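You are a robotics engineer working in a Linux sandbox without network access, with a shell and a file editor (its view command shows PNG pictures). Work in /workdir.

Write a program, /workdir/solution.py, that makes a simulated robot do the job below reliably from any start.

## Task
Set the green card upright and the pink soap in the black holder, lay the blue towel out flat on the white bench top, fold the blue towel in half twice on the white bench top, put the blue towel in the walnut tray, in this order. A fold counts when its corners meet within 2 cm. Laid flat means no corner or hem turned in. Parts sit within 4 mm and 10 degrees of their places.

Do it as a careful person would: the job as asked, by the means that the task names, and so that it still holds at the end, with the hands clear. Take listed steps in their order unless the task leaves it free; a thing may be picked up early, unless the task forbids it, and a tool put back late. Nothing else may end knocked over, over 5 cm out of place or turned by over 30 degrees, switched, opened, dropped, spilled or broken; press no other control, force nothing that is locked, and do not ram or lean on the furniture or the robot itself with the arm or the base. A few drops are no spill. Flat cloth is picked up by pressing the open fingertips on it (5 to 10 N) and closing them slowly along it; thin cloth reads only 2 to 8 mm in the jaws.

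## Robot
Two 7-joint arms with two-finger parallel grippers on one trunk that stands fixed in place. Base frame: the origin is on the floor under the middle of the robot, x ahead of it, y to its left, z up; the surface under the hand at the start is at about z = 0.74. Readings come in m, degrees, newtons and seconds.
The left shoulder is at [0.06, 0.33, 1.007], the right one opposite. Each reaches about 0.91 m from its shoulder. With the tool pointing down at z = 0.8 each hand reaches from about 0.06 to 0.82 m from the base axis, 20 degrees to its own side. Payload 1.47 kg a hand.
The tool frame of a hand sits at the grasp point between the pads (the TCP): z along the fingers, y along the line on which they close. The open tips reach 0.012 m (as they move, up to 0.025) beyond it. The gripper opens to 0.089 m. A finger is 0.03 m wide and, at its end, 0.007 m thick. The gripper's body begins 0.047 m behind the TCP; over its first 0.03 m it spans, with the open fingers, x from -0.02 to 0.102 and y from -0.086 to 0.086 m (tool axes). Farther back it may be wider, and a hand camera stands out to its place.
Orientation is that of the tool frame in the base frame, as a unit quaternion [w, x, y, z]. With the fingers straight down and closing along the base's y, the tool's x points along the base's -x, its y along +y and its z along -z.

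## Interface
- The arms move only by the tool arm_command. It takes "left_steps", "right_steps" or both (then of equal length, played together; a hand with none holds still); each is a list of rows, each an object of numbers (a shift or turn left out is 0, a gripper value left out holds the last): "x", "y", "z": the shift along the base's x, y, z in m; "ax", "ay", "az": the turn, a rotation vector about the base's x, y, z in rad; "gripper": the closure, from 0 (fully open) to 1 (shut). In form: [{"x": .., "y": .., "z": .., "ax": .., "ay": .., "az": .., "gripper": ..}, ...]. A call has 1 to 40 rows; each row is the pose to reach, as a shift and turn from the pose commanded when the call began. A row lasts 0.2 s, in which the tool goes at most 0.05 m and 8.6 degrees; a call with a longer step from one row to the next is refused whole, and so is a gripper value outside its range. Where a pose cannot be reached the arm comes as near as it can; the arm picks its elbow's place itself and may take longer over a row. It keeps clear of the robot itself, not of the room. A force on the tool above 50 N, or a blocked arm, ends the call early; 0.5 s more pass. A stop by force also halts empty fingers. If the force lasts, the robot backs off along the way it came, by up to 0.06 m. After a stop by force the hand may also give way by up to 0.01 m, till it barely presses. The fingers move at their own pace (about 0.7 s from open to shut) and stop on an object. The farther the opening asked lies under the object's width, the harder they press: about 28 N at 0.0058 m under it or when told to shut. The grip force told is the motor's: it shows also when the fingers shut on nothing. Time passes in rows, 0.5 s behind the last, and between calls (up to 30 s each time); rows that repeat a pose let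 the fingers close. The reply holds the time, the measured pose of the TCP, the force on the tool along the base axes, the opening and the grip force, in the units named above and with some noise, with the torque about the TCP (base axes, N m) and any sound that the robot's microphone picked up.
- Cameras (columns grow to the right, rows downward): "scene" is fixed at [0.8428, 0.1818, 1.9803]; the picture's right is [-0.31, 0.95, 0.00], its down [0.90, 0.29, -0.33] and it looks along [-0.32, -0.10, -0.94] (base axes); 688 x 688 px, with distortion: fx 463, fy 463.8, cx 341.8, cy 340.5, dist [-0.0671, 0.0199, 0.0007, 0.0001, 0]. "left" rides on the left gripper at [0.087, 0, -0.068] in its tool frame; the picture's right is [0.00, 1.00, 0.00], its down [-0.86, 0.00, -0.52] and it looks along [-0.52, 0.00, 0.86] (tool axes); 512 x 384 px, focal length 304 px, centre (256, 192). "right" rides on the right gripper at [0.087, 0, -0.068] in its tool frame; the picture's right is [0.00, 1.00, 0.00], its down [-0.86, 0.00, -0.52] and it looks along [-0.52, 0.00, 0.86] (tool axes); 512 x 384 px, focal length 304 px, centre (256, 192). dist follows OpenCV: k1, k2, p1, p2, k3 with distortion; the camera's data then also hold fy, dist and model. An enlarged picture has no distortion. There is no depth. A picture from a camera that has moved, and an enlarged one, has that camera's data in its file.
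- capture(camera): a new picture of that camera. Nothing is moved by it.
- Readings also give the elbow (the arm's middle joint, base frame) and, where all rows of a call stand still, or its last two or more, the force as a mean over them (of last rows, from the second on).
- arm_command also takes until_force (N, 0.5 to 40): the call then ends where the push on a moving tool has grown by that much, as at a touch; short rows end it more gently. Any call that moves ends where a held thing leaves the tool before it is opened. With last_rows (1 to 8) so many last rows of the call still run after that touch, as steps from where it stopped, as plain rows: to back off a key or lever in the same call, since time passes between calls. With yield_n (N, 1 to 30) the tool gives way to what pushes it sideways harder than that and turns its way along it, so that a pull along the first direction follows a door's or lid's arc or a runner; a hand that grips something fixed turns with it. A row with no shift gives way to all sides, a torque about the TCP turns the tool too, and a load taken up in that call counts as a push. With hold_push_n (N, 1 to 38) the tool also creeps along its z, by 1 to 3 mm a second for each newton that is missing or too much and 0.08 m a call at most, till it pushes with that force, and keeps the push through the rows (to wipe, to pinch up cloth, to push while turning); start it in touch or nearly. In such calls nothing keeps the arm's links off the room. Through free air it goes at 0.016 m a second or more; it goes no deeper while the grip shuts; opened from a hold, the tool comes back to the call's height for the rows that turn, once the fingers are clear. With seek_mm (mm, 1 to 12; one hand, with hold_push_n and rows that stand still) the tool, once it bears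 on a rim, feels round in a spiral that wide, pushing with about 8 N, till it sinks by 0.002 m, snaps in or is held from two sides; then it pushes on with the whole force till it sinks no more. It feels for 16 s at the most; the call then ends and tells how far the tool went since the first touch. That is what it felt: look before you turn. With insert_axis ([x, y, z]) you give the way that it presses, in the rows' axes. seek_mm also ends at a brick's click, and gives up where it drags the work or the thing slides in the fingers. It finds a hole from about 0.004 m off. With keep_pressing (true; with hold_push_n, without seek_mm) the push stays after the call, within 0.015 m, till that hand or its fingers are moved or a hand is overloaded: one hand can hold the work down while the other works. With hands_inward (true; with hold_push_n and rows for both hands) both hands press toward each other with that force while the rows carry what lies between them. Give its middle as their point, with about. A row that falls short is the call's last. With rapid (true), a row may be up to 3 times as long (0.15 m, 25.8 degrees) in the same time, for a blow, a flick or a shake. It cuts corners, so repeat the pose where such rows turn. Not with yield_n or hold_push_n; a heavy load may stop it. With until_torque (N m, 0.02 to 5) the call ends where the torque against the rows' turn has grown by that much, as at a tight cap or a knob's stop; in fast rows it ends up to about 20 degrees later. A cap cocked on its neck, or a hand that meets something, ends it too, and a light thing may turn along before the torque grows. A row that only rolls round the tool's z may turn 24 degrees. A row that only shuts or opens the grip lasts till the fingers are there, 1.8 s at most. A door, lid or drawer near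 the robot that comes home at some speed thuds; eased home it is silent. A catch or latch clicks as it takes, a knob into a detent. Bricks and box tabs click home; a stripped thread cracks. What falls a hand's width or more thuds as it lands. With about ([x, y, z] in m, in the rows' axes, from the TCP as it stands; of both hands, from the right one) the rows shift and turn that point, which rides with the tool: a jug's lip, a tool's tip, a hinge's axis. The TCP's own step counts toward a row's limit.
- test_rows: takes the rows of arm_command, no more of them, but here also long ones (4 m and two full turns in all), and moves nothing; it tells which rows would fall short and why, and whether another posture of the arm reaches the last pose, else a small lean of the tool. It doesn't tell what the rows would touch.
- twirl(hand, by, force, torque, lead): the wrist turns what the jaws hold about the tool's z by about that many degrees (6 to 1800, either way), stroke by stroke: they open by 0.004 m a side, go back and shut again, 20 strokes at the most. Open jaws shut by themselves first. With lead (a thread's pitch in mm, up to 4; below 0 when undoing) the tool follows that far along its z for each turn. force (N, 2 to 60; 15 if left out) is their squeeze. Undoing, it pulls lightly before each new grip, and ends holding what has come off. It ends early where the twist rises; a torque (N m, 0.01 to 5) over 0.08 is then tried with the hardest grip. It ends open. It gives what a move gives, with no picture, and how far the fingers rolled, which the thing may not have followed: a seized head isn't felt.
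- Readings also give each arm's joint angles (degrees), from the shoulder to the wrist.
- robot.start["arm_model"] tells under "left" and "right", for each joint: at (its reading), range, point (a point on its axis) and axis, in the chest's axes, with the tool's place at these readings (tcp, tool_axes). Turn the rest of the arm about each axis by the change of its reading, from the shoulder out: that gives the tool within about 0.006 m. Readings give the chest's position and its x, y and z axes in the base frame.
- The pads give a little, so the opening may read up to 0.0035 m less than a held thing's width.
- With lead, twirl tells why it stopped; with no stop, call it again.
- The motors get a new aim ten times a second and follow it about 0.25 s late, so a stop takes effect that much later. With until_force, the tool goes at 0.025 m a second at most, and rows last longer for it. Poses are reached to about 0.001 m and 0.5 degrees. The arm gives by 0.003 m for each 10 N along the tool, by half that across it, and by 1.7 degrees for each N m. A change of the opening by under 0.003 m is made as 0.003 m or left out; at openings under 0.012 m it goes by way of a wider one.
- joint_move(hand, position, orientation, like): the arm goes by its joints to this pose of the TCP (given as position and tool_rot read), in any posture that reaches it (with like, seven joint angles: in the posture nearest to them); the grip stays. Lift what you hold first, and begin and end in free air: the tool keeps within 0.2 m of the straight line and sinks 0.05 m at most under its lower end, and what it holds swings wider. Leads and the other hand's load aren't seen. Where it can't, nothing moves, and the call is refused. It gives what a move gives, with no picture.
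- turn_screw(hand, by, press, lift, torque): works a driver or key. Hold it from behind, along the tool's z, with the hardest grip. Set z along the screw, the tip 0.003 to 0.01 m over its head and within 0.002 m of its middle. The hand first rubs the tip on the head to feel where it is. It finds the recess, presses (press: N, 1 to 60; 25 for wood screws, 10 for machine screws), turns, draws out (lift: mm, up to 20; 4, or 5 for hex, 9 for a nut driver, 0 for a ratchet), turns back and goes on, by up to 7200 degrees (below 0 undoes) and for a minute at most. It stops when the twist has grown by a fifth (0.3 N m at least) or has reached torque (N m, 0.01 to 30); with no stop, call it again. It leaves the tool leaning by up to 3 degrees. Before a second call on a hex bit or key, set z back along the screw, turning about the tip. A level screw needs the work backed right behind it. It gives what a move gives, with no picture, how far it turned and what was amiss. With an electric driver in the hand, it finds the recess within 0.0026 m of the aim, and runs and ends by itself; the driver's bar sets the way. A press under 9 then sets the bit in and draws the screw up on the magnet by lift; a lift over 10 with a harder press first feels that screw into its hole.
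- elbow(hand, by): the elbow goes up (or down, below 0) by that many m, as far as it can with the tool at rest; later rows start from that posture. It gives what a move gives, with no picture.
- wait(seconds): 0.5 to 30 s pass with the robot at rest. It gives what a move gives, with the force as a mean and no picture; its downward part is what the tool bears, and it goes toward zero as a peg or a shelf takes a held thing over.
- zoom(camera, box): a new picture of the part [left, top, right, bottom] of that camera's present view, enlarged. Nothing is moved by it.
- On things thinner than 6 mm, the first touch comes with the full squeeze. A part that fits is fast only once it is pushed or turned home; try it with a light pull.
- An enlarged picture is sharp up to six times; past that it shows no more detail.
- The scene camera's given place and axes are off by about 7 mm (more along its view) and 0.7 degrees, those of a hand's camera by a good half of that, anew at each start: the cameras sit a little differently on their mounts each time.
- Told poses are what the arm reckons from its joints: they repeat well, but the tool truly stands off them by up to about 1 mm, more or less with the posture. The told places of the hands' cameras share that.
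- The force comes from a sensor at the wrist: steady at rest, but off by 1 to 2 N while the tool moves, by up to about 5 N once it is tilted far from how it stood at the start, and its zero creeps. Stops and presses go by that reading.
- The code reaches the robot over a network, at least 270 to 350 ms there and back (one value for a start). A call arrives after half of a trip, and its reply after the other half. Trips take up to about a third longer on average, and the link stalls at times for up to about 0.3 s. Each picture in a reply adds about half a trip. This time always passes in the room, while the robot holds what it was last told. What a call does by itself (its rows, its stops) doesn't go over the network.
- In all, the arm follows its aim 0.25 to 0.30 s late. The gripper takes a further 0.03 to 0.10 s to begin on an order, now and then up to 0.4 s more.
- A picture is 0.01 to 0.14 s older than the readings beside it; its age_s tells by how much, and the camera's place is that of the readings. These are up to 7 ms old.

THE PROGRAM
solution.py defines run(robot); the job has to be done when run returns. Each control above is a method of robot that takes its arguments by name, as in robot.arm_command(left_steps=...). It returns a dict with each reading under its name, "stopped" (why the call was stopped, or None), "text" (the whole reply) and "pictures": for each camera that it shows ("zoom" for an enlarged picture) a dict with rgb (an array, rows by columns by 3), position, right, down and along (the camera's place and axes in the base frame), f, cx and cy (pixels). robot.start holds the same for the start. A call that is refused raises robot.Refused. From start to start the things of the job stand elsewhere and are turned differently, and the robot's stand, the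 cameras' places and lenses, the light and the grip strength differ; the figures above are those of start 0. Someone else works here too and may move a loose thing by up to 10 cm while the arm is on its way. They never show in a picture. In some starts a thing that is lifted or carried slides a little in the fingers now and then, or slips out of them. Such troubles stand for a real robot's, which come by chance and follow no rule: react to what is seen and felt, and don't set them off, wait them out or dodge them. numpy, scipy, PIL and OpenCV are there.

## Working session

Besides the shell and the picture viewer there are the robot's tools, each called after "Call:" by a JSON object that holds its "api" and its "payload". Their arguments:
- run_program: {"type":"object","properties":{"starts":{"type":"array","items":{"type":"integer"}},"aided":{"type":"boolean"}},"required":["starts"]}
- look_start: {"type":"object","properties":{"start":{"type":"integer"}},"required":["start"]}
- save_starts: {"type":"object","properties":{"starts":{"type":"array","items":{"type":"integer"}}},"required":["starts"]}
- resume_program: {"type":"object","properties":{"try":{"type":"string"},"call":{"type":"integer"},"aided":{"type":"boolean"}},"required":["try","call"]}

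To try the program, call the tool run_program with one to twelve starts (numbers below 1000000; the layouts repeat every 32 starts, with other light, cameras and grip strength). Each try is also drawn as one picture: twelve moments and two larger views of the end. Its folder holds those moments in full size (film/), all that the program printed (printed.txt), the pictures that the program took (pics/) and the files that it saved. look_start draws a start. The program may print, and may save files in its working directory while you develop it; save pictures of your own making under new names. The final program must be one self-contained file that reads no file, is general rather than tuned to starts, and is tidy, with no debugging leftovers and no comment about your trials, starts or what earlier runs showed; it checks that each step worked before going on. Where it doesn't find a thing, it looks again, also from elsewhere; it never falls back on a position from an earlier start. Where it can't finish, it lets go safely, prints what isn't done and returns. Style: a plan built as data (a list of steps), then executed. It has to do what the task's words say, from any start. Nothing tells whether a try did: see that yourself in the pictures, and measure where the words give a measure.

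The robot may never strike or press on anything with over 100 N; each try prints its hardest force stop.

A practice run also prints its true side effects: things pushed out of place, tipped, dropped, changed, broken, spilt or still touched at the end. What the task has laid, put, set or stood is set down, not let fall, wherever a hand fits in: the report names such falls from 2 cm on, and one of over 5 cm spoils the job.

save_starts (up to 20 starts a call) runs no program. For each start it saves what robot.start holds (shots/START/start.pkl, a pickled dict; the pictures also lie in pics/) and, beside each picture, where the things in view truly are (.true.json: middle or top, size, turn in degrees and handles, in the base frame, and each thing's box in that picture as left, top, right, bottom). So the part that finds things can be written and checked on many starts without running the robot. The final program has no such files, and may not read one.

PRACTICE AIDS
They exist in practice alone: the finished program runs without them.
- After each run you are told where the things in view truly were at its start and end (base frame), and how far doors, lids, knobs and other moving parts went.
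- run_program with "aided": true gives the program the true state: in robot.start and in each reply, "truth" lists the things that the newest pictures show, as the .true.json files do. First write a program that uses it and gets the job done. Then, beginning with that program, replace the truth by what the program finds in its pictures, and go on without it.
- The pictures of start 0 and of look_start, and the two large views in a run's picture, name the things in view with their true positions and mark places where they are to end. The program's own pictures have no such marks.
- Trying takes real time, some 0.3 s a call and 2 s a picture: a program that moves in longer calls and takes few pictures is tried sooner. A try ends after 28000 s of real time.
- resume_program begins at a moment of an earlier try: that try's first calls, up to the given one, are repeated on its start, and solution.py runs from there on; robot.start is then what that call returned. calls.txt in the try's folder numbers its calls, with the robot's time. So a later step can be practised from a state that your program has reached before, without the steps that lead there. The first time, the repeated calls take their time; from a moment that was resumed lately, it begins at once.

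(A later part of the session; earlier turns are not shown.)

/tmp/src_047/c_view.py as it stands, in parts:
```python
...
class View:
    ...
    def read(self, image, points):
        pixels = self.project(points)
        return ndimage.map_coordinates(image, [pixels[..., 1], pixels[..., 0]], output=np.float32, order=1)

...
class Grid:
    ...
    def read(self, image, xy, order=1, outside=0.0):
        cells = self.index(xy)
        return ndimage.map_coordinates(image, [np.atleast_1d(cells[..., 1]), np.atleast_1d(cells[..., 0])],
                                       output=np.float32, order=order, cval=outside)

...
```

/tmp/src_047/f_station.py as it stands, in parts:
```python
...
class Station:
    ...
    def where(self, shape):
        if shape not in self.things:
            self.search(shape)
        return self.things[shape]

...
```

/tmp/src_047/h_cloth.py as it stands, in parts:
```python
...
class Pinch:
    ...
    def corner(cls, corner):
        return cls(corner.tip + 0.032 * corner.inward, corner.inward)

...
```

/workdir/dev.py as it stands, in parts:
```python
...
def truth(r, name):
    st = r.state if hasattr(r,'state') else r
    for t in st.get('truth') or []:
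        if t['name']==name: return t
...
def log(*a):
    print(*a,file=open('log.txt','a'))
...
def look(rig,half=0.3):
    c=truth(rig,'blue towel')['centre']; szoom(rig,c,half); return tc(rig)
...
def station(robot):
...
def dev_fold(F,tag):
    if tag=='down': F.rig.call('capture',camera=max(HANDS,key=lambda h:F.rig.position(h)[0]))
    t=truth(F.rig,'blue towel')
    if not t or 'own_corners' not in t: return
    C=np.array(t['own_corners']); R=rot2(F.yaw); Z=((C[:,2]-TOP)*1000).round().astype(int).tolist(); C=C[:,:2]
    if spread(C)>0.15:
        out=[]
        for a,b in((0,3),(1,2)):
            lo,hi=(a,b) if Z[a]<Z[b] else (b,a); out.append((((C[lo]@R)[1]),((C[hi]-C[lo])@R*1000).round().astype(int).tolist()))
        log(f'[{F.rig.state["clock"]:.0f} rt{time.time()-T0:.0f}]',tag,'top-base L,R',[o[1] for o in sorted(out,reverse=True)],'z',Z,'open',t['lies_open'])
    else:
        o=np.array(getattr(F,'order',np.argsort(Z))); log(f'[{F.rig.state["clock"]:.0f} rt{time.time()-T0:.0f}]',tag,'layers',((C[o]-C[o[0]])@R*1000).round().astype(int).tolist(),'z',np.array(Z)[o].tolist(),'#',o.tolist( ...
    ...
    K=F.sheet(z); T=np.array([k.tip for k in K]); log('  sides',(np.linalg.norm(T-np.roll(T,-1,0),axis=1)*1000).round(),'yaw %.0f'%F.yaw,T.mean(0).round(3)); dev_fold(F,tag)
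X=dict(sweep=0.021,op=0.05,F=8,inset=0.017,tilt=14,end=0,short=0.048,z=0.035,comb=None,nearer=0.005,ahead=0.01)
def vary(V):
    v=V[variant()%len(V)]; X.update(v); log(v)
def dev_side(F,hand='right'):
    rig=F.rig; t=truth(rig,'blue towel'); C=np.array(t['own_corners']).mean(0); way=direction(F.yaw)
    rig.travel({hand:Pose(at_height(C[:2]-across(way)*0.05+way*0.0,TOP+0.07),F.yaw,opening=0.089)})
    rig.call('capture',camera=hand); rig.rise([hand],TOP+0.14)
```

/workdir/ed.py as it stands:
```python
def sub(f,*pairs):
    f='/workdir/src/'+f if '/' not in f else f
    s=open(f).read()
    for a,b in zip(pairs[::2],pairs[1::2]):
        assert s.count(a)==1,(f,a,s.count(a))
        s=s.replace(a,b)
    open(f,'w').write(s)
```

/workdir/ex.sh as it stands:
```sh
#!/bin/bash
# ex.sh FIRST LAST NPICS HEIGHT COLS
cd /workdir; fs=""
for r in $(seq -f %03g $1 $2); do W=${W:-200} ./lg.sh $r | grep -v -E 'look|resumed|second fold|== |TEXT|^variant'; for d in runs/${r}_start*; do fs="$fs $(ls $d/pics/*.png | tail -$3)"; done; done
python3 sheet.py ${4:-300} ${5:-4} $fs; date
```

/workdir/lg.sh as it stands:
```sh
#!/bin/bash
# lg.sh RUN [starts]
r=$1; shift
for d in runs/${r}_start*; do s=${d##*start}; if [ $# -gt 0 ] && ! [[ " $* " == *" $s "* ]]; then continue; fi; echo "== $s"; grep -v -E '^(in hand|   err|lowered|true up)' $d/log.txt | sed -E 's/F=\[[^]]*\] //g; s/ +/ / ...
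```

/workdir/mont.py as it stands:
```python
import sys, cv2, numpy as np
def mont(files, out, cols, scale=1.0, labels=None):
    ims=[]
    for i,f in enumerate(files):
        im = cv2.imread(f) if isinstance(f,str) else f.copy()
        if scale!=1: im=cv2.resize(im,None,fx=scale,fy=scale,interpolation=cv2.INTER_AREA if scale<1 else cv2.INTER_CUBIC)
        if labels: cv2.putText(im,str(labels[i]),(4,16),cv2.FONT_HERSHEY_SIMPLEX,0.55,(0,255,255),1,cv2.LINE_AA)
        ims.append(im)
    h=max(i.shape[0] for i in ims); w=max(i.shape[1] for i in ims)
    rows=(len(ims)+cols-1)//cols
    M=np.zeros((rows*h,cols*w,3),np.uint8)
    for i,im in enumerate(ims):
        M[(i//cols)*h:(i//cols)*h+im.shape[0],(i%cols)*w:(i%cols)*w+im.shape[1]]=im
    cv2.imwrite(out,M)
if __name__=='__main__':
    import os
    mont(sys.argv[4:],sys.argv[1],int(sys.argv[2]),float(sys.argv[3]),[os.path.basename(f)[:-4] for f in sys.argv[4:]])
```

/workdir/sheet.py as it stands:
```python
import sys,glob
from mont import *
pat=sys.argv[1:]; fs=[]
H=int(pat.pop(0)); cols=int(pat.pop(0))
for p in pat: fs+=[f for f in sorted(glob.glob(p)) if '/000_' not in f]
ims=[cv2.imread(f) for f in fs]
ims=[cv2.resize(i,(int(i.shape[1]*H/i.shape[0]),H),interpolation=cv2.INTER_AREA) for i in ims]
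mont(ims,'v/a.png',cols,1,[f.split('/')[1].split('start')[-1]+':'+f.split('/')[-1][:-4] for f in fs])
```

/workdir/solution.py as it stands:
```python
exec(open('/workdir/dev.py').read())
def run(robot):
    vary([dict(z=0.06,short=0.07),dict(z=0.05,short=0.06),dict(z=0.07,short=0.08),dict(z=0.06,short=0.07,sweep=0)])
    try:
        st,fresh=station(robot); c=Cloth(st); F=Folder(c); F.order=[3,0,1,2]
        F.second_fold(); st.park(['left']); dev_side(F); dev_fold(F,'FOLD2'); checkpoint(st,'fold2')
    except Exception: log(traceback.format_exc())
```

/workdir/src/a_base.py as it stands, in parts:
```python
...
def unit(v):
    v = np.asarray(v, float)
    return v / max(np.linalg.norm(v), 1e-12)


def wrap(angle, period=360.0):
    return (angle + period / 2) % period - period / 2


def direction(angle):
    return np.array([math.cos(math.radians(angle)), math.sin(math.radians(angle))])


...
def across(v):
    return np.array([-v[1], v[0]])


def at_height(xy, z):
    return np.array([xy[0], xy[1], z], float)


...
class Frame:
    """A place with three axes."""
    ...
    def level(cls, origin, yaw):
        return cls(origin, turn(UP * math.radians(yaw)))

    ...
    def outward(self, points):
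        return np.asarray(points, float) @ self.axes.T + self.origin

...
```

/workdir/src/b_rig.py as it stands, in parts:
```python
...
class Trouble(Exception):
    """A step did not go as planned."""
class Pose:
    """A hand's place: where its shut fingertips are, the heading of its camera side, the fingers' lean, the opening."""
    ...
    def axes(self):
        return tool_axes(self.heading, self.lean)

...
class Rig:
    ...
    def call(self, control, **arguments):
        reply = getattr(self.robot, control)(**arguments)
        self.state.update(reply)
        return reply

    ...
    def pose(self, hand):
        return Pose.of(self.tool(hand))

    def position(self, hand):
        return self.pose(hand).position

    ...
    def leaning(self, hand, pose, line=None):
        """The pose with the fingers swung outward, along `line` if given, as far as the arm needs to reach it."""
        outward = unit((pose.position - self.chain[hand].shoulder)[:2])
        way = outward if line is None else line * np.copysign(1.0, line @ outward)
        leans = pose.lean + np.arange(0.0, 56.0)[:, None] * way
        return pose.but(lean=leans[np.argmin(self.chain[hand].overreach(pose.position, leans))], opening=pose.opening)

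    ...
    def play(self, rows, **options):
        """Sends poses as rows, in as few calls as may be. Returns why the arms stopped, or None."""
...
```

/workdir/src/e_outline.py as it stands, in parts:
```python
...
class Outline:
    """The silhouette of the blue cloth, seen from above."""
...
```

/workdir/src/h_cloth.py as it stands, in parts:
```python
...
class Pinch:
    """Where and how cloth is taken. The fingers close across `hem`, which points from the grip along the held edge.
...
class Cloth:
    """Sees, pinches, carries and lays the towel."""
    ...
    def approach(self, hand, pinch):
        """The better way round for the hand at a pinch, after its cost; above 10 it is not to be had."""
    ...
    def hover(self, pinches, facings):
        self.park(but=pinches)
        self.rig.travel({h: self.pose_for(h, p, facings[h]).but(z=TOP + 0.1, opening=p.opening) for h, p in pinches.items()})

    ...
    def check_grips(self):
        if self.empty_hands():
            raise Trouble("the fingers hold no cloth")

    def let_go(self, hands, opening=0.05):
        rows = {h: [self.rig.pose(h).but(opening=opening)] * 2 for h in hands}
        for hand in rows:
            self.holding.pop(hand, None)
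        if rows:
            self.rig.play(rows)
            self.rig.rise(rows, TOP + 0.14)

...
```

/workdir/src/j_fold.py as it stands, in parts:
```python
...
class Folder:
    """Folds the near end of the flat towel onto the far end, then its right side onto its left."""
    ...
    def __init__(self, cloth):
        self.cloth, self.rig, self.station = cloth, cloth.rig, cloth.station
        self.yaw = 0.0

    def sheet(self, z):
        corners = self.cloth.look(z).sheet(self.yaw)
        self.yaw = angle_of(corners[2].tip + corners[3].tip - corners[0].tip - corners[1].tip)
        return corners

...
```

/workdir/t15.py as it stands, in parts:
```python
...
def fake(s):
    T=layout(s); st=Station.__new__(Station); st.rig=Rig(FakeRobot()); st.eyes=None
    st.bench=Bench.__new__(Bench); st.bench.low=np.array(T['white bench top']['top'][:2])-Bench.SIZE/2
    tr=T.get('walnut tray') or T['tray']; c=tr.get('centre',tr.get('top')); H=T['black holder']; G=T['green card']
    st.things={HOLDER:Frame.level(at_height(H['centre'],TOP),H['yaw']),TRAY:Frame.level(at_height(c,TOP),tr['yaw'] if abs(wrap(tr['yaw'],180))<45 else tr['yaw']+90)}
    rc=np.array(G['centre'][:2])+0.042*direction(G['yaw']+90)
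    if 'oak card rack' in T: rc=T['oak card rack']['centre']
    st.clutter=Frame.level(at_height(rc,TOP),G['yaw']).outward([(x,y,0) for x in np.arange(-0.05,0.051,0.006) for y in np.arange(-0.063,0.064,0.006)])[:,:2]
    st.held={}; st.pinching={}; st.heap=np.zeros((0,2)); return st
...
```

View /workdir/v/a.png

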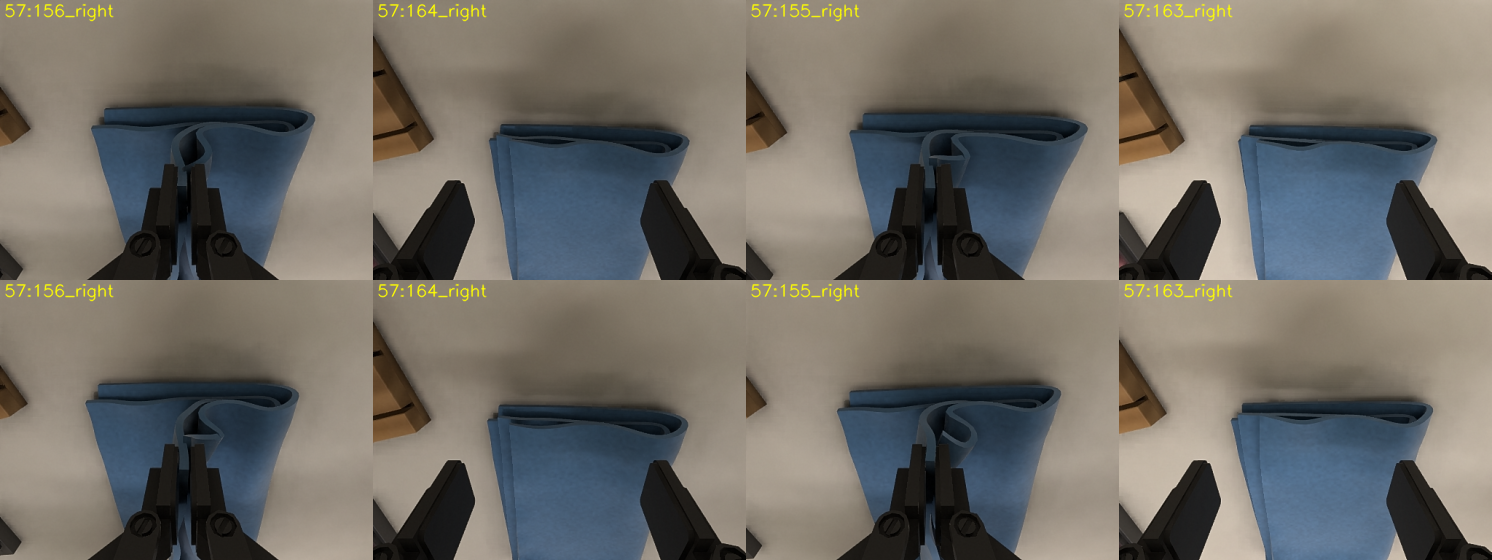

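```bash
cd /workdir; for r in 034 035 036 037 038; do echo "=== $r"; if [ $r = 036 -o $r = 038 ]; then cat runs/${r}_start15/solution.py; fi; grep -v corners runs/${r}_start15/log.txt | sed -E 's/F=\[[^]]*\] //g; s/l: p=.*r: /r: /; s/ +/ /g' | cut -c1-170 | head -24; done; python3 - <<'E'
import glob,subprocess
fs=[]
for r in (34,35,36,37,38):
    p=sorted(glob.glob(f'/workdir/runs/{r:03d}_start15/pics/*.png')); fs+=[x.replace('/workdir/','') for x in p[-3:]]
subprocess.run(['python3','sheet.py','220','6']+fs)
E
```

```text
=== 034
 offs [[5, -12], [7, 0], [-6, 1], [-6, 11]] ang -2 spread 0.0255 open 0.26 top 0.786 centre [0.368, 0.065, 0.752]
variant 0
[142.7 rt87] pinched r: p=[0.371 0.041 0.752] o=0.0183
 offs [[6, -12], [7, 0], [-5, 1], [-8, 10]] ang 14 spread 0.0262 open 0.21 top 0.811 centre [0.503, -0.358, 0.766]
[149.9 rt123] down r: p=[ 0.535 -0.463 0.772] o=0.0168
 offs [[6, -12], [8, 1], [-6, 1], [-8, 10]] ang 13 spread 0.0255 open 0.22 top 0.804 centre [0.525, -0.434, 0.764]
 offs [[7, -12], [7, 1], [-5, 1], [-8, 10]] ang 13 spread 0.0269 open 0.24 top 0.794 centre [0.526, -0.436, 0.762]
change [[1.0, -0.0], [-0.0, 1.0], [1.0, 0.0], [-2.0, -1.0]]
=== 035
 offs [[5, -12], [7, 0], [-6, 1], [-6, 11]] ang -2 spread 0.0255 open 0.26 top 0.786 centre [0.368, 0.065, 0.752]
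variant 1
[142.6 rt31] pinched r: p=[0.371 0.041 0.752] o=0.0183
 offs [[4, -17], [7, 6], [-5, 2], [-6, 8]] ang 14 spread 0.0272 open 0.19 top 0.856 centre [0.507, -0.363, 0.8]
[150.1 rt72] down r: p=[ 0.535 -0.463 0.773] o=0.0168
 offs [[7, -20], [5, 10], [-6, 3], [-6, 6]] ang 15 spread 0.0294 open 0.22 top 0.805 centre [0.526, -0.433, 0.766]
 offs [[7, -19], [5, 10], [-6, 3], [-6, 6]] ang 14 spread 0.0294 open 0.26 top 0.791 centre [0.527, -0.438, 0.758]
change [[2.0, -8.0], [-2.0, 10.0], [0.0, 2.0], [0.0, -4.0]]
=== 036
exec(open('/workdir/dev.py').read())
def run(robot):
    rig=Rig(robot); rig.call('capture',camera='scene'); o0=offs(rig,0)
    v=variant(); h='right'
    op,tilt,gap,F,zc,zend=[(0.06,14,0.008,8,0.785,0.772),(0.06,14,0.008,8,0.83,0.772),(0.05,20,0.008,5,0.785,0.772)][v]
    ctr=np.array([0.367,0.063]); TC=np.array([0.525,-0.443]); rot=14+2
    edge,d=np.array([0.367,-0.009]),direction(88)
    p=at_height(edge+d*(op/2-gap),0.768); P=Pose(p,near_heading(rig,h,p,angle_of(d)+90),d*tilt)
    rig.move({h:[P.but(z=0.85,opening=op),P]}); w=0.018
    apinch(rig,{h:P},d,op,w,F)
    g=rig.position(h)[:2]; dst=TC+rot2(rot)@(g-ctr); d2=rot2(rot)@d; hd=P.heading+rot
    mid=dst+d2*0.26
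    rig.move({h:[P.but(position=at_height(g-d*0.03,0.765)),Pose(at_height(mid,zc),hd,d2*tilt),Pose(at_height(dst+d2*0.08,zc),hd,d2*tilt)]},speed=0.12); rig.call('capture',camera=h); offs(rig,rot)
    rig.move({h:[Pose(at_height(dst,zend),hd,d2*tilt)]},speed=0.1)
    show(rig,'down'); Q=rig.pose(h); D=at_height(d2,0);  rig.call('capture',camera=h); offs(rig,rot)
    rig.move({h:[Q.but(opening=w+(op-w)*s,shift=-D*(op-w)*s/2) for s in (0.33,0.67,1)]+[Q.but(z=0.88,shift=-D*(op-w)/2)]},speed=0.2)
    rig.move({'right':[Pose([0.25,-0.62,0.95],hd)]})
    look(rig,0.18); o1=offs(rig,rot); log('change',(o1-o0).round(0).tolist())
 offs [[5, -12], [7, 0], [-6, 1], [-6, 11]] ang -2 spread 0.0255 open 0.26 top 0.786 centre [0.368, 0.065, 0.752]
variant 2
[142.3 rt24] pinched r: p=[0.37 0.032 0.754] o=0.014
 offs [[6, -20], [8, 17], [-6, 0], [-8, 3]] ang 17 spread 0.0369 open 0.25 top 0.807 centre [0.5, -0.352, 0.764]
[149.7 rt63] down r: p=[ 0.537 -0.471 0.776] o=0.0127
 offs [[6, -21], [8, 19], [-6, 0], [-8, 3]] ang 17 spread 0.04 open 0.25 top 0.802 centre [0.522, -0.426, 0.766]
 offs [[8, -25], [6, 21], [-6, 1], [-8, 3]] ang 16 spread 0.0465 open 0.26 top 0.798 centre [0.523, -0.43, 0.764]
change [[3.0, -13.0], [-1.0, 21.0], [-0.0, 0.0], [-1.0, -8.0]]
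=== 037
 offs [[5, -12], [7, 0], [-6, 1], [-6, 11]] ang -2 spread 0.0255 open 0.26 top 0.786 centre [0.368, 0.065, 0.752]
variant 0
V 0.08 14 0.008 10 0.83
[142.8 rt22] pinched r: p=[0.374 0.063 0.749] o=0.0164
 offs [[0, -12], [10, -1], [-3, 2], [-7, 10]] ang -2 spread 0.0228 open 0.15 top 0.86 centre [0.369, 0.036, 0.803]
[147.4 rt40] down r: p=[ 0.37 -0.028 0.765] o=0.016
 offs [[1, -16], [11, 3], [-3, 4], [-10, 9]] ang 0 spread 0.0273 open 0.25 top 0.786 centre [0.369, -0.016, 0.753]
change [[-4.0, -4.0], [4.0, 3.0], [3.0, 3.0], [-3.0, -2.0]]
V 0.06 14 0.008 8 0.83
[156.2 rt66] pinched r: p=[ 0.372 -0.038 0.75 ] o=0.0144
 offs [[-1, -17], [12, 8], [-3, 2], [-9, 6]] ang -1 spread 0.0273 open 0.18 top 0.854 centre [0.373, -0.054, 0.789]
[160.7 rt88] down r: p=[ 0.372 -0.128 0.765] o=0.0132
 offs [[2, -20], [11, 11], [-3, 5], [-11, 4]] ang -3 spread 0.0326 open 0.26 top 0.787 centre [0.374, -0.095, 0.754]
change [[1.0, -4.0], [-0.0, 8.0], [0.0, 1.0], [-1.0, -5.0]]
V 0.07 0 -0.004 12 0.83
[169.0 rt114] pinched r: p=[ 0.379 -0.102 0.752] o=0.0209
 offs [[-2, 7], [12, -2], [-2, -2], [-7, -2]] ang -4 spread 0.0191 open 0.15 top 0.862 centre [0.373, -0.123, 0.802]
[173.6 rt137] down r: p=[ 0.375 -0.192 0.765] o=0.0172
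 offs [[5, -31], [8, 19], [-3, 10], [-10, 3]] ang -6 spread 0.0496 open 0.27 top 0.779 centre [0.372, -0.175, 0.754]
change [[3.0, -11.0], [-3.0, 7.0], [-0.0, 5.0], [0.0, -2.0]]
=== 038
exec(open('/workdir/dev.py').read())
def run(robot):
    rig=Rig(robot); rig.call('capture',camera='scene'); o0=offs(rig,0)
    v=variant(); h='right'
    V=[[(0.08,14,0.008,10,0.83),(0.06,14,0.008,8,0.83),(0.07,0,-0.004,12,0.83)],[(0.089,20,0.012,10,0.83),(0.07,25,0.015,12,0.83),(0.07,10,0.008,16,0.83)]][v]
    for op,tilt,gap,F,zc in V:
        Q=np.array(truth(rig,'blue towel')['corners'])[:,:2]; Q=Q[np.argsort(Q[:,1])[:2]]; edge=Q.mean(0); d=across(unit(Q[0]-Q[1])); d*=np.sign(d[1])
        log('V',op,tilt,gap,F,zc)
        p=at_height(edge+d*(op/2-gap),0.772); P=Pose(p,near_heading(rig,h,p,angle_of(d)+90),d*tilt)
        rig.move({h:[P.but(z=0.85,opening=op),P]}); w=0.02
        apinch(rig,{h:P},d,op,w,F)
        g=rig.position(h)[:2]
        rig.move({h:[P.but(position=at_height(g,zc)),P.but(position=at_height(g-d*0.03,zc))]},speed=0.12); rig.call('capture',camera=h); offs(rig,0)
        rig.move({h:[P.but(position=at_height(g-d*0.09,0.765))]},speed=0.1)
        show(rig,'down'); Q=rig.pose(h); D=at_height(d,0)
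        rig.move({h:[Q.but(opening=w+(op-w)*s,shift=-D*(op-w)*s/2) for s in (0.33,0.67,1)]+[Q.but(z=0.88,shift=-D*(op-w)/2)]},speed=0.2)
        rig.call('capture',camera=h); o1=offs(rig,0); log('change',(o1-o0).round(0).tolist()); o0=o1
 offs [[5, -12], [7, 0], [-6, 1], [-6, 11]] ang -2 spread 0.0255 open 0.26 top 0.786 centre [0.368, 0.065, 0.752]
variant 1
V 0.089 20 0.012 10 0.83
[142.3 rt18] pinched r: p=[0.374 0.069 0.75 ] o=0.0181
 offs [[2, -18], [10, 11], [-4, -1], [-8, 8]] ang 2 spread 0.0298 open 0.18 top 0.855 centre [0.367, 0.049, 0.789]
[146.9 rt35] down r: p=[ 0.369 -0.02 0.765] o=0.0144
 offs [[5, -22], [9, 17], [-7, 3], [-7, 2]] ang 2 spread 0.0401 open 0.27 top 0.785 centre [0.366, 0.009, 0.755]
change [[-1.0, -11.0], [2.0, 17.0], [-1.0, 2.0], [-1.0, -9.0]]
V 0.07 25 0.015 12 0.83
[155.8 rt54] pinched r: p=[ 0.37 -0.002 0.748] o=0.0183
 offs [[0, -27], [13, 20], [-5, 7], [-8, 0]] ang 4 spread 0.049 open 0.2 top 0.859 centre [0.367, -0.024, 0.792]
[160.2 rt68] down r: p=[ 0.371 -0.092 0.766] o=0.0176
 offs [[4, -31], [11, 24], [-6, 9], [-9, -2]] ang 5 spread 0.055 open 0.27 top 0.785 centre [0.369, -0.065, 0.755]
change [[-1.0, -8.0], [1.0, 6.0], [2.0, 6.0], [-2.0, -4.0]]
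V 0.07 10 0.008 16 0.83
[169.1 rt89] pinched r: p=[ 0.376 -0.078 0.749] o=0.0172
 offs [[2, -22], [13, 19], [-5, 6], [-9, -3]] ang 5 spread 0.0428 open 0.18 top 0.868 centre [0.373, -0.103, 0.797]
[173.6 rt106] down r: p=[ 0.382 -0.169 0.765] o=0.0153
 offs [[4, -31], [11, 26], [-6, 9], [-9, -4]] ang 7 spread 0.057 open 0.27 top 0.787 centre [0.38, -0.148, 0.755]
change [[-1.0, 0.0], [1.0, 2.0], [-0.0, 1.0], [0.0, -2.0]]
```

View /workdir/v/a.png

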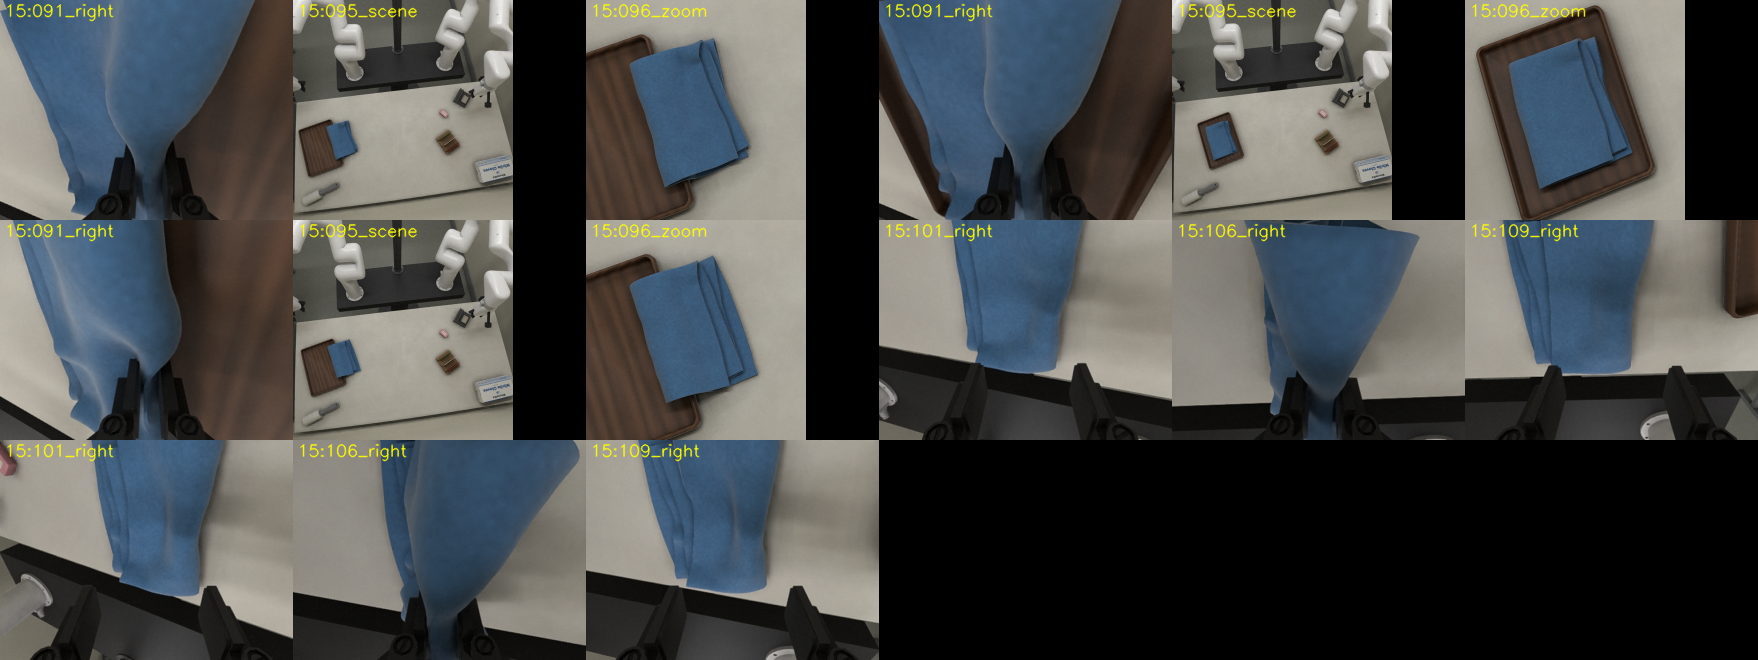

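```bash
cd /workdir; cat >> src/j_fold.py <<'E'

    def crease_pinch(self, near, far):
        """The grip on the middle of the second crease."""
        hem = unit(near - far)
        inward = across(-hem)
        return Pinch((near + far) / 2 + (X['top'] / 2 - X['tgap']) * inward, hem, X['top'], X['tF'], X['ttilt'] * inward, 0.032,
                     (X['top'] - 0.02) / 2 * inward)

    def put_away(self):
        """Takes the folded towel by its crease and lays it in the tray, crease first."""
        hand, tray = "right", self.station.where(TRAY)
        tips = np.array([corner.tip for corner in self.sheet(TOP + 0.015)])
        pinch = self.crease_pinch(tips[1], tips[2])
        facing = self.cloth.approach(hand, pinch)[1]
        self.cloth.hover({hand: pinch}, {hand: facing})
        middle = (tips[1] + tips[2]) / 2
        view = self.eyes.look(hand)
        outline = Outline(view, middle, 0.08, TOP + 0.015)
        local = Frame.level(at_height(middle, 0.0), self.yaw).inward(np.insert(outline.border[outline.known], 2, 0.0, axis=1))
        local = local[(np.abs(local[:, 0]) < 0.04) & (np.abs(local[:, 1]) < 0.025)]
        log('  crease', len(local), np.percentile(local[:, 1], (10, 50, 90)) * 1000 if len(local) else '')  # DEV
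        if len(local) < 8:
            raise Trouble("the towel's crease is not where it was")
        tips += np.median(local[:, 1]) * across(direction(self.yaw))
        pinch = self.crease_pinch(tips[1], tips[2])
        self.cloth.pinch({hand: pinch}, {hand: facing})
        start, swing = self.rig.pose(hand), wrap(tray.yaw - self.yaw, 180)
        towel, bed = Frame.level(at_height(tips.mean(0), TOP), self.yaw), Frame.level(tray.origin, self.yaw + swing)
        grip, inward = towel.inward(at_height(start.position, TOP)), bed.axes[:2, 1]
        path = [start.but(towel.axes[:, 1] * -0.02, z=TOP + X['zc'], lean=towel.axes[:2, 1] * X['lc'])]
        for before, z, lean in ((0.15, X['zc'], X['lc']), (X['pre'], X['zc'], X['lc']), (0.0, X['zend'], X['lend'])):
            path.append(Pose(bed.outward(grip + (0.0, before, z)), start.heading + swing, inward * lean))
        self.rig.go({hand: [self.rig.leaning(hand, pose, direction(pose.heading)) for pose in path[:3]]}, 0.12)
        dev_fold(self, 'down')  # DEV
        self.rig.go({hand: [self.rig.leaning(hand, pose, direction(pose.heading)) for pose in path[3:]]}, 0.08)
        self.cloth.check_grips()
        self.yaw += swing
        dev_fold(self, 'down')  # DEV
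        end = self.rig.pose(hand)
        self.rig.play({hand: [end.but(at_height(-inward * share * (pinch.opening - 0.02) / 2, 0.0), opening=0.02 + share * (pinch.opening - 0.02))
                              for share in (0.25, 0.5, 0.75, 1.0)]})
        self.cloth.let_go([hand], pinch.opening)
        self.cloth.centre = tray.origin[:2]
E
python3 - <<'E'
from ed import sub
sub('j_fold.py',"self.cloth, self.rig, self.station = cloth, cloth.rig, cloth.station","self.cloth, self.rig, self.station, self.eyes = cloth, cloth.rig, cloth.station, cloth.eyes")
sub('/workdir/dev.py',"nearer=0.005,ahead=0.01)","nearer=0.005,ahead=0.01,top=0.08,tgap=0.008,tF=10,ttilt=14,zc=0.09,lc=14,pre=0.05,zend=0.03,lend=14)",
"short=0.048,z=0.035","short=0.063,z=0.06",
"if tag=='down': F.rig.call('capture',camera=max(HANDS,key=lambda h:F.rig.position(h)[0]))","if tag=='down': F.rig.call('capture',camera=max(F.cloth.holding,key=lambda h:F.rig.position(h)[0]))")
E
cat > solution.py <<'E'
exec(open('/workdir/dev.py').read())
def run(robot):
    vary([{},dict(zc=0.07),dict(lc=-25,lend=0),dict(zc=0.12,lc=-40,lend=0,pre=0.06)])
    try:
        st,fresh=station(robot); c=Cloth(st); F=Folder(c); F.order=[3,0,1,2]; c.centre=np.array([0.5,0.1])
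        F.put_away(); dev_side(F); dev_fold(F,'TRAY'); log(truth(st.rig,'walnut tray')['centre'])
    except Exception: log(traceback.format_exc())
E
echo 0 > variant
```

```text
(no output)
```

Call:
{"api": "resume_program", "payload": {"try": "068_start57", "call": 131, "aided": true}}

```text
start 57: the program ran to its end; ended at 330 s after 16 calls; force stops 0; side effects: none; picture: runs/072_start57/film.png
truly, at the start (base frame, m): black holder middle [0.454, 0.364, 0.755], turned 7.0 degrees; green card middle [0.608, 0.286, 0.783], turned -75.0 degrees; pink soap middle [0.418, 0.2, 0.749], turned -164.0 degrees; blue towel middle [0.457, 0.03, 0.761], its own corners [[0.387, 0.034, 0.743], [0.47, -0.077, 0.743], [0.591, 0.126, 0.743], [0.344, 0.035, 0.766]], 28% lying open; white bench top top [0.629, 0.0, 0.74], turned -90.0 degrees; tray top [0.563, -0.332, 0.745], turned -75.0 degrees; cream card middle [0.648, 0.297, 0.783], turned -75.0 degrees; oak card rack middle [0.649, 0.297, 0.751], turned -75.0 degrees; red card middle [0.689, 0.309, 0.783], turned -75.0 degrees; walnut tray middle [0.563, -0.332, 0.752], turned -75.0 degrees
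truly, at the end (base frame, m): black holder middle [0.454, 0.364, 0.755], turned 7.0 degrees; green card middle [0.45, 0.398, 0.791], turned 7.0 degrees; pink soap middle [0.456, 0.346, 0.765], turned -173.0 degrees; blue towel middle [0.558, -0.282, 0.762], its own corners [[0.636, -0.181, 0.785], [0.648, -0.204, 0.778], [0.653, -0.221, 0.777], [0.646, -0.18, 0.776]], 27% lying open; white bench top top [0.629, 0.0, 0.74], turned -90.0 degrees; tray top [0.563, -0.332, 0.745], turned -75.0 degrees; walnut tray middle [0.563, -0.332, 0.752], turned -75.0 degrees; lint roller middle [0.879, -0.52, 0.766], turned -70.0 degrees
```

```bash
cd /workdir; ./ex.sh 72 72 5 280 5
```

```text
{}
 crease 40 [1.9474 2.0484 2.8727]
[312.1 rt143] pinched lean [14] l: p=[0.3 0.52 1. ] o=0.0398 r: p=[0.512 0.094 0.752] o=0.0082
[318 rt173] down layers [[0, 0], [-12, 6], [-1, -18], [1, -31]] z [3, 8, 27, 43] # [3, 0, 1, 2] SPREAD 39.2 open 0.24 top 0.843
[320 rt184] down layers [[0, 0], [-11, 1], [-5, -25], [-4, -42]] z [35, 45, 38, 37] # [3, 0, 1, 2] SPREAD 43.9 open 0.26 top 0.799
[330 rt198] TRAY layers [[0, 0], [-10, 2], [-4, -24], [-4, -41]] z [36, 45, 38, 37] # [3, 0, 1, 2] SPREAD 43.5 open 0.27 top 0.799
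[0.563, -0.332, 0.752]
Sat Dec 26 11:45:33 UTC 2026
```

View /workdir/v/a.png

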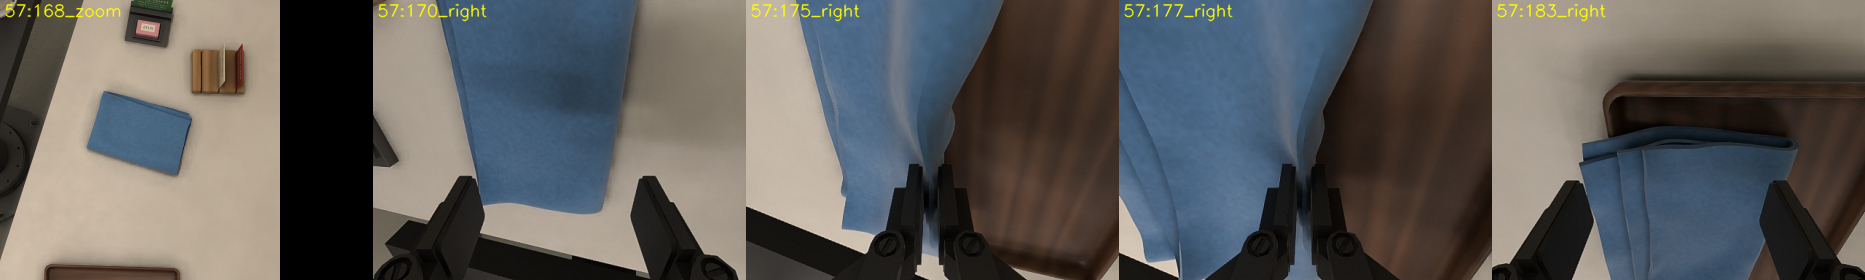

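```bash
cd /workdir; wc -l src/*; cat src/j_fold.py
```

```text
  155 src/a_base.py
  230 src/b_rig.py
  205 src/c_view.py
  208 src/d_shape.py
   98 src/e_outline.py
  174 src/f_station.py
  194 src/g_parts.py
  242 src/h_cloth.py
  171 src/i_flat.py
  154 src/j_fold.py
 1831 total


# ---------------------------------------------------------------- folding the towel and putting it away

class Folder:
    """Folds the near end of the flat towel onto the far end, then its right side onto its left."""

    PINCH_DRAG = 0.023
    SPRING = (0.040, 0.048)
    SKEW = 0.008

    def __init__(self, cloth):
        self.cloth, self.rig, self.station, self.eyes = cloth, cloth.rig, cloth.station, cloth.eyes
        self.yaw = 0.0

    def sheet(self, z):
        corners = self.cloth.look(z).sheet(self.yaw)
        self.yaw = angle_of(corners[2].tip + corners[3].tip - corners[0].tip - corners[1].tip)
        return corners

    def arch(self, starts, ends, shares, tilt=(0.0, 0.0)):
        """Poses on the arches along which the hands turn cloth over; their tilt fades on the way."""
        paths = {h: [] for h in starts}
        for (hand, start), share in product(starts.items(), shares):
            way = ends[hand] - start.position
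            position = (start.position + way * (share + (1 - math.cos(math.pi * share)) / 2) / 2
                        + UP * 0.35 * np.linalg.norm(way) * math.sin(math.pi * share))
            paths[hand].append(self.rig.leaning(hand, start.but(position=position, lean=start.lean - np.multiply(tilt, share))))
        return paths

    def turn_over(self, bases, aim, z, tilt=(0.0, 0.0)):
        """Carries the held edge over to two corners, looks at them on the way and lets go where `aim` says."""
        starts = {h: self.rig.pose(h) for h in HANDS}
        self.rig.go(self.arch(starts, aim(bases), np.linspace(0.1, 0.7, 6), tilt), 0.16)
        self.cloth.check_grips()
        seen = {h: self.cloth.close_look(h, corner, z, 0.05) for h, corner in bases.items()}
        if not any(seen.values()):
            raise Trouble("the towel's corners are not where they were")
        bases = {h: seen[h] or bases[h].moved(seen[other(h)].tip - bases[other(h)].tip) for h in HANDS}
        self.rig.go(self.arch(starts, aim(bases), (0.8, 0.9, 1.0), tilt), 0.1)
        self.cloth.check_grips()
        dev_fold(self, 'down')  # DEV
        if z > TOP + 0.007 and X['comb']:
            way = at_height(across(direction(self.yaw)), 0.0)
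            self.rig.play(self.rig.sample({h: [self.rig.leaning(h, self.rig.pose(h).but(way * a + UP * b, opening=o)) for a, b, o in X['comb']] for h in HANDS}, 0.06))
        self.cloth.let_go(HANDS)

    def first_fold(self):
        near_left, near_right, far_right, far_left = self.sheet(TOP + 0.005)
        hem, way = unit(near_right.tip - near_left.tip), direction(self.yaw)
        self.cloth.take_corners({"left": near_left, "right": near_right}, {"left": hem, "right": -hem})
        middle, _, span = self.cloth.edge()
        crease = [(near.tip + far.tip) / 2 for near, far in ((near_left, far_left), (near_right, far_right))]
        pull = max(0.0, min(max(far_left.tip[0], far_right.tip[0]) - self.PINCH_DRAG - 0.6,
                            self.station.bench.margin(crease).min() - self.PINCH_DRAG - 0.06,
                            min(self.rig.position(h)[0] for h in HANDS) - 0.21))
        self.rig.go({h: [self.rig.pose(h).but(at_height(-way * pull * share, 0.0), z=TOP + 0.025) for share in (0.1, 1.0)]
                     for h in HANDS}, 0.15)

        def aim(bases):
            side = unit(bases["left"].tip - bases["right"].tip)
            centre = (bases["left"].tip + bases["right"].tip) / 2 + self.SPRING[0] * across(side) + self.SKEW * side
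            side = direction(angle_of(side) + math.degrees(self.SKEW / 0.2))
            return {h: at_height(centre + SIDE[h] * span / 2 * side, TOP + 0.017) for h in HANDS}

        shift = -way * (pull + self.PINCH_DRAG)
        self.turn_over({"left": far_left.moved(shift), "right": far_right.moved(shift)}, aim, TOP + 0.005)
        self.cloth.centre = self.cloth.centre + shift + way * LENGTH / 4

    def side_pinches(self, near, far, lean):
        """The two grips on the right side of the once folded towel; the near hand leans away from the far one."""
        hem = unit(near.tip - far.tip)
        inward = across(-hem)
        how = dict(height=0.017, sweep=X['sweep'] * inward, opening=X['op'], force=X['F'])
        return [Pinch(near.tip - 0.028 * hem + X['inset'] * inward, -hem, tilt=X['tilt'] * inward - lean * hem, **how),
                Pinch(far.tip + 0.022 * hem + X['inset'] * inward, hem, tilt=X['tilt'] * inward, **how)]

    def second_fold(self):
        near_left, near_right, far_right, far_left = self.sheet(TOP + 0.01)
        way = across(direction(self.yaw))
        options = []
        for hands, lean in product((HANDS, HANDS[::-1]), range(0, 37, 6)):
            pinches = dict(zip(hands, self.side_pinches(near_right, far_right, lean)))
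            costs, facings = zip(*(self.cloth.approach(h, pinch) for h, pinch in pinches.items()))
            starts = {h: self.cloth.pose_for(h, pinches[h], facing) for h, facing in zip(hands, facings)}
            paths = self.arch(starts, {h: start.position + at_height(0.21 * way, 0.02) for h, start in starts.items()},
                              (0.0, 0.5, 1.0), 14 * way)
            stages = [dict(zip(hands, poses)) for poses in zip(*paths.values())]
            stages.append({h: self.rig.leaning(h, start.but(z=TOP + 0.13)) for h, start in starts.items()})
            cost = (sum(costs) + sum(self.cloth.effort(h, path[-1]) for h, path in paths.items())
                    + 600 * max(0.035 - min(self.rig.gap(stage, False) for stage in stages), 0)
                    + 40 * max(-min(self.rig.gap(stage) for stage in stages), 0))
            options.append((cost, hands, lean, dict(zip(hands, facings)), pinches))
        _, (near, far), lean, facings, pinches = min(options, key=lambda option: option[0])
        log('  second fold', round(_, 1), near, far, lean, facings)  # DEV
        self.cloth.hover(pinches, facings)
        closer = [self.cloth.close_look(h, corner, TOP + 0.008) for h, corner in ((near, near_right), (far, far_right))]
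        if not closer[1]:
            raise Trouble("a corner of the towel is not where it was")
        closer[0] = closer[0] or near_right.moved(closer[1].tip - far_right.tip)
        self.cloth.pinch(dict(zip((near, far), self.side_pinches(*closer, lean))), facings)
        span = self.cloth.edge()[2]

        def aim(bases):
            hem = unit(bases[near].tip - bases[far].tip)
            place = bases[far].tip + (0.022 - X['ahead']) * hem + X['short'] * across(hem)
            return {far: at_height(place, TOP + X['z']), near: at_height(place + span * hem - X['nearer'] * across(hem), TOP + X['z'])}

        shift = way * 0.005
        self.turn_over({near: near_left.moved(shift), far: far_left.moved(shift)}, aim, TOP + 0.01, (X['tilt'] - X['end']) * way)
        self.cloth.centre = self.cloth.centre + shift + way * WIDTH / 4

    def crease_pinch(self, near, far):
        """The grip on the middle of the second crease."""
        hem = unit(near - far)
        inward = across(-hem)
        return Pinch((near + far) / 2 + (X['top'] / 2 - X['tgap']) * inward, hem, X['top'], X['tF'], X['ttilt'] * inward, 0.032,
                     (X['top'] - 0.02) / 2 * inward)

    def put_away(self):
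        """Takes the folded towel by its crease and lays it in the tray, crease first."""
        hand, tray = "right", self.station.where(TRAY)
        tips = np.array([corner.tip for corner in self.sheet(TOP + 0.015)])
        pinch = self.crease_pinch(tips[1], tips[2])
        facing = self.cloth.approach(hand, pinch)[1]
        self.cloth.hover({hand: pinch}, {hand: facing})
        middle = (tips[1] + tips[2]) / 2
        view = self.eyes.look(hand)
        outline = Outline(view, middle, 0.08, TOP + 0.015)
        local = Frame.level(at_height(middle, 0.0), self.yaw).inward(np.insert(outline.border[outline.known], 2, 0.0, axis=1))
        local = local[(np.abs(local[:, 0]) < 0.04) & (np.abs(local[:, 1]) < 0.025)]
        log('  crease', len(local), np.percentile(local[:, 1], (10, 50, 90)) * 1000 if len(local) else '')  # DEV
        if len(local) < 8:
            raise Trouble("the towel's crease is not where it was")
        tips += np.median(local[:, 1]) * across(direction(self.yaw))
        pinch = self.crease_pinch(tips[1], tips[2])
        self.cloth.pinch({hand: pinch}, {hand: facing})
        start, swing = self.rig.pose(hand), wrap(tray.yaw - self.yaw, 180)
        towel, bed = Frame.level(at_height(tips.mean(0), TOP), self.yaw), Frame.level(tray.origin, self.yaw + swing)
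        grip, inward = towel.inward(at_height(start.position, TOP)), bed.axes[:2, 1]
        path = [start.but(towel.axes[:, 1] * -0.02, z=TOP + X['zc'], lean=towel.axes[:2, 1] * X['lc'])]
        for before, z, lean in ((0.15, X['zc'], X['lc']), (X['pre'], X['zc'], X['lc']), (0.0, X['zend'], X['lend'])):
            path.append(Pose(bed.outward(grip + (0.0, before, z)), start.heading + swing, inward * lean))
        self.rig.go({hand: [self.rig.leaning(hand, pose, direction(pose.heading)) for pose in path[:3]]}, 0.12)
        dev_fold(self, 'down')  # DEV
        self.rig.go({hand: [self.rig.leaning(hand, pose, direction(pose.heading)) for pose in path[3:]]}, 0.08)
        self.cloth.check_grips()
        self.yaw += swing
        dev_fold(self, 'down')  # DEV
        end = self.rig.pose(hand)
        self.rig.play({hand: [end.but(at_height(-inward * share * (pinch.opening - 0.02) / 2, 0.0), opening=0.02 + share * (pinch.opening - 0.02))
                              for share in (0.25, 0.5, 0.75, 1.0)]})
        self.cloth.let_go([hand], pinch.opening)
        self.cloth.centre = tray.origin[:2]
```

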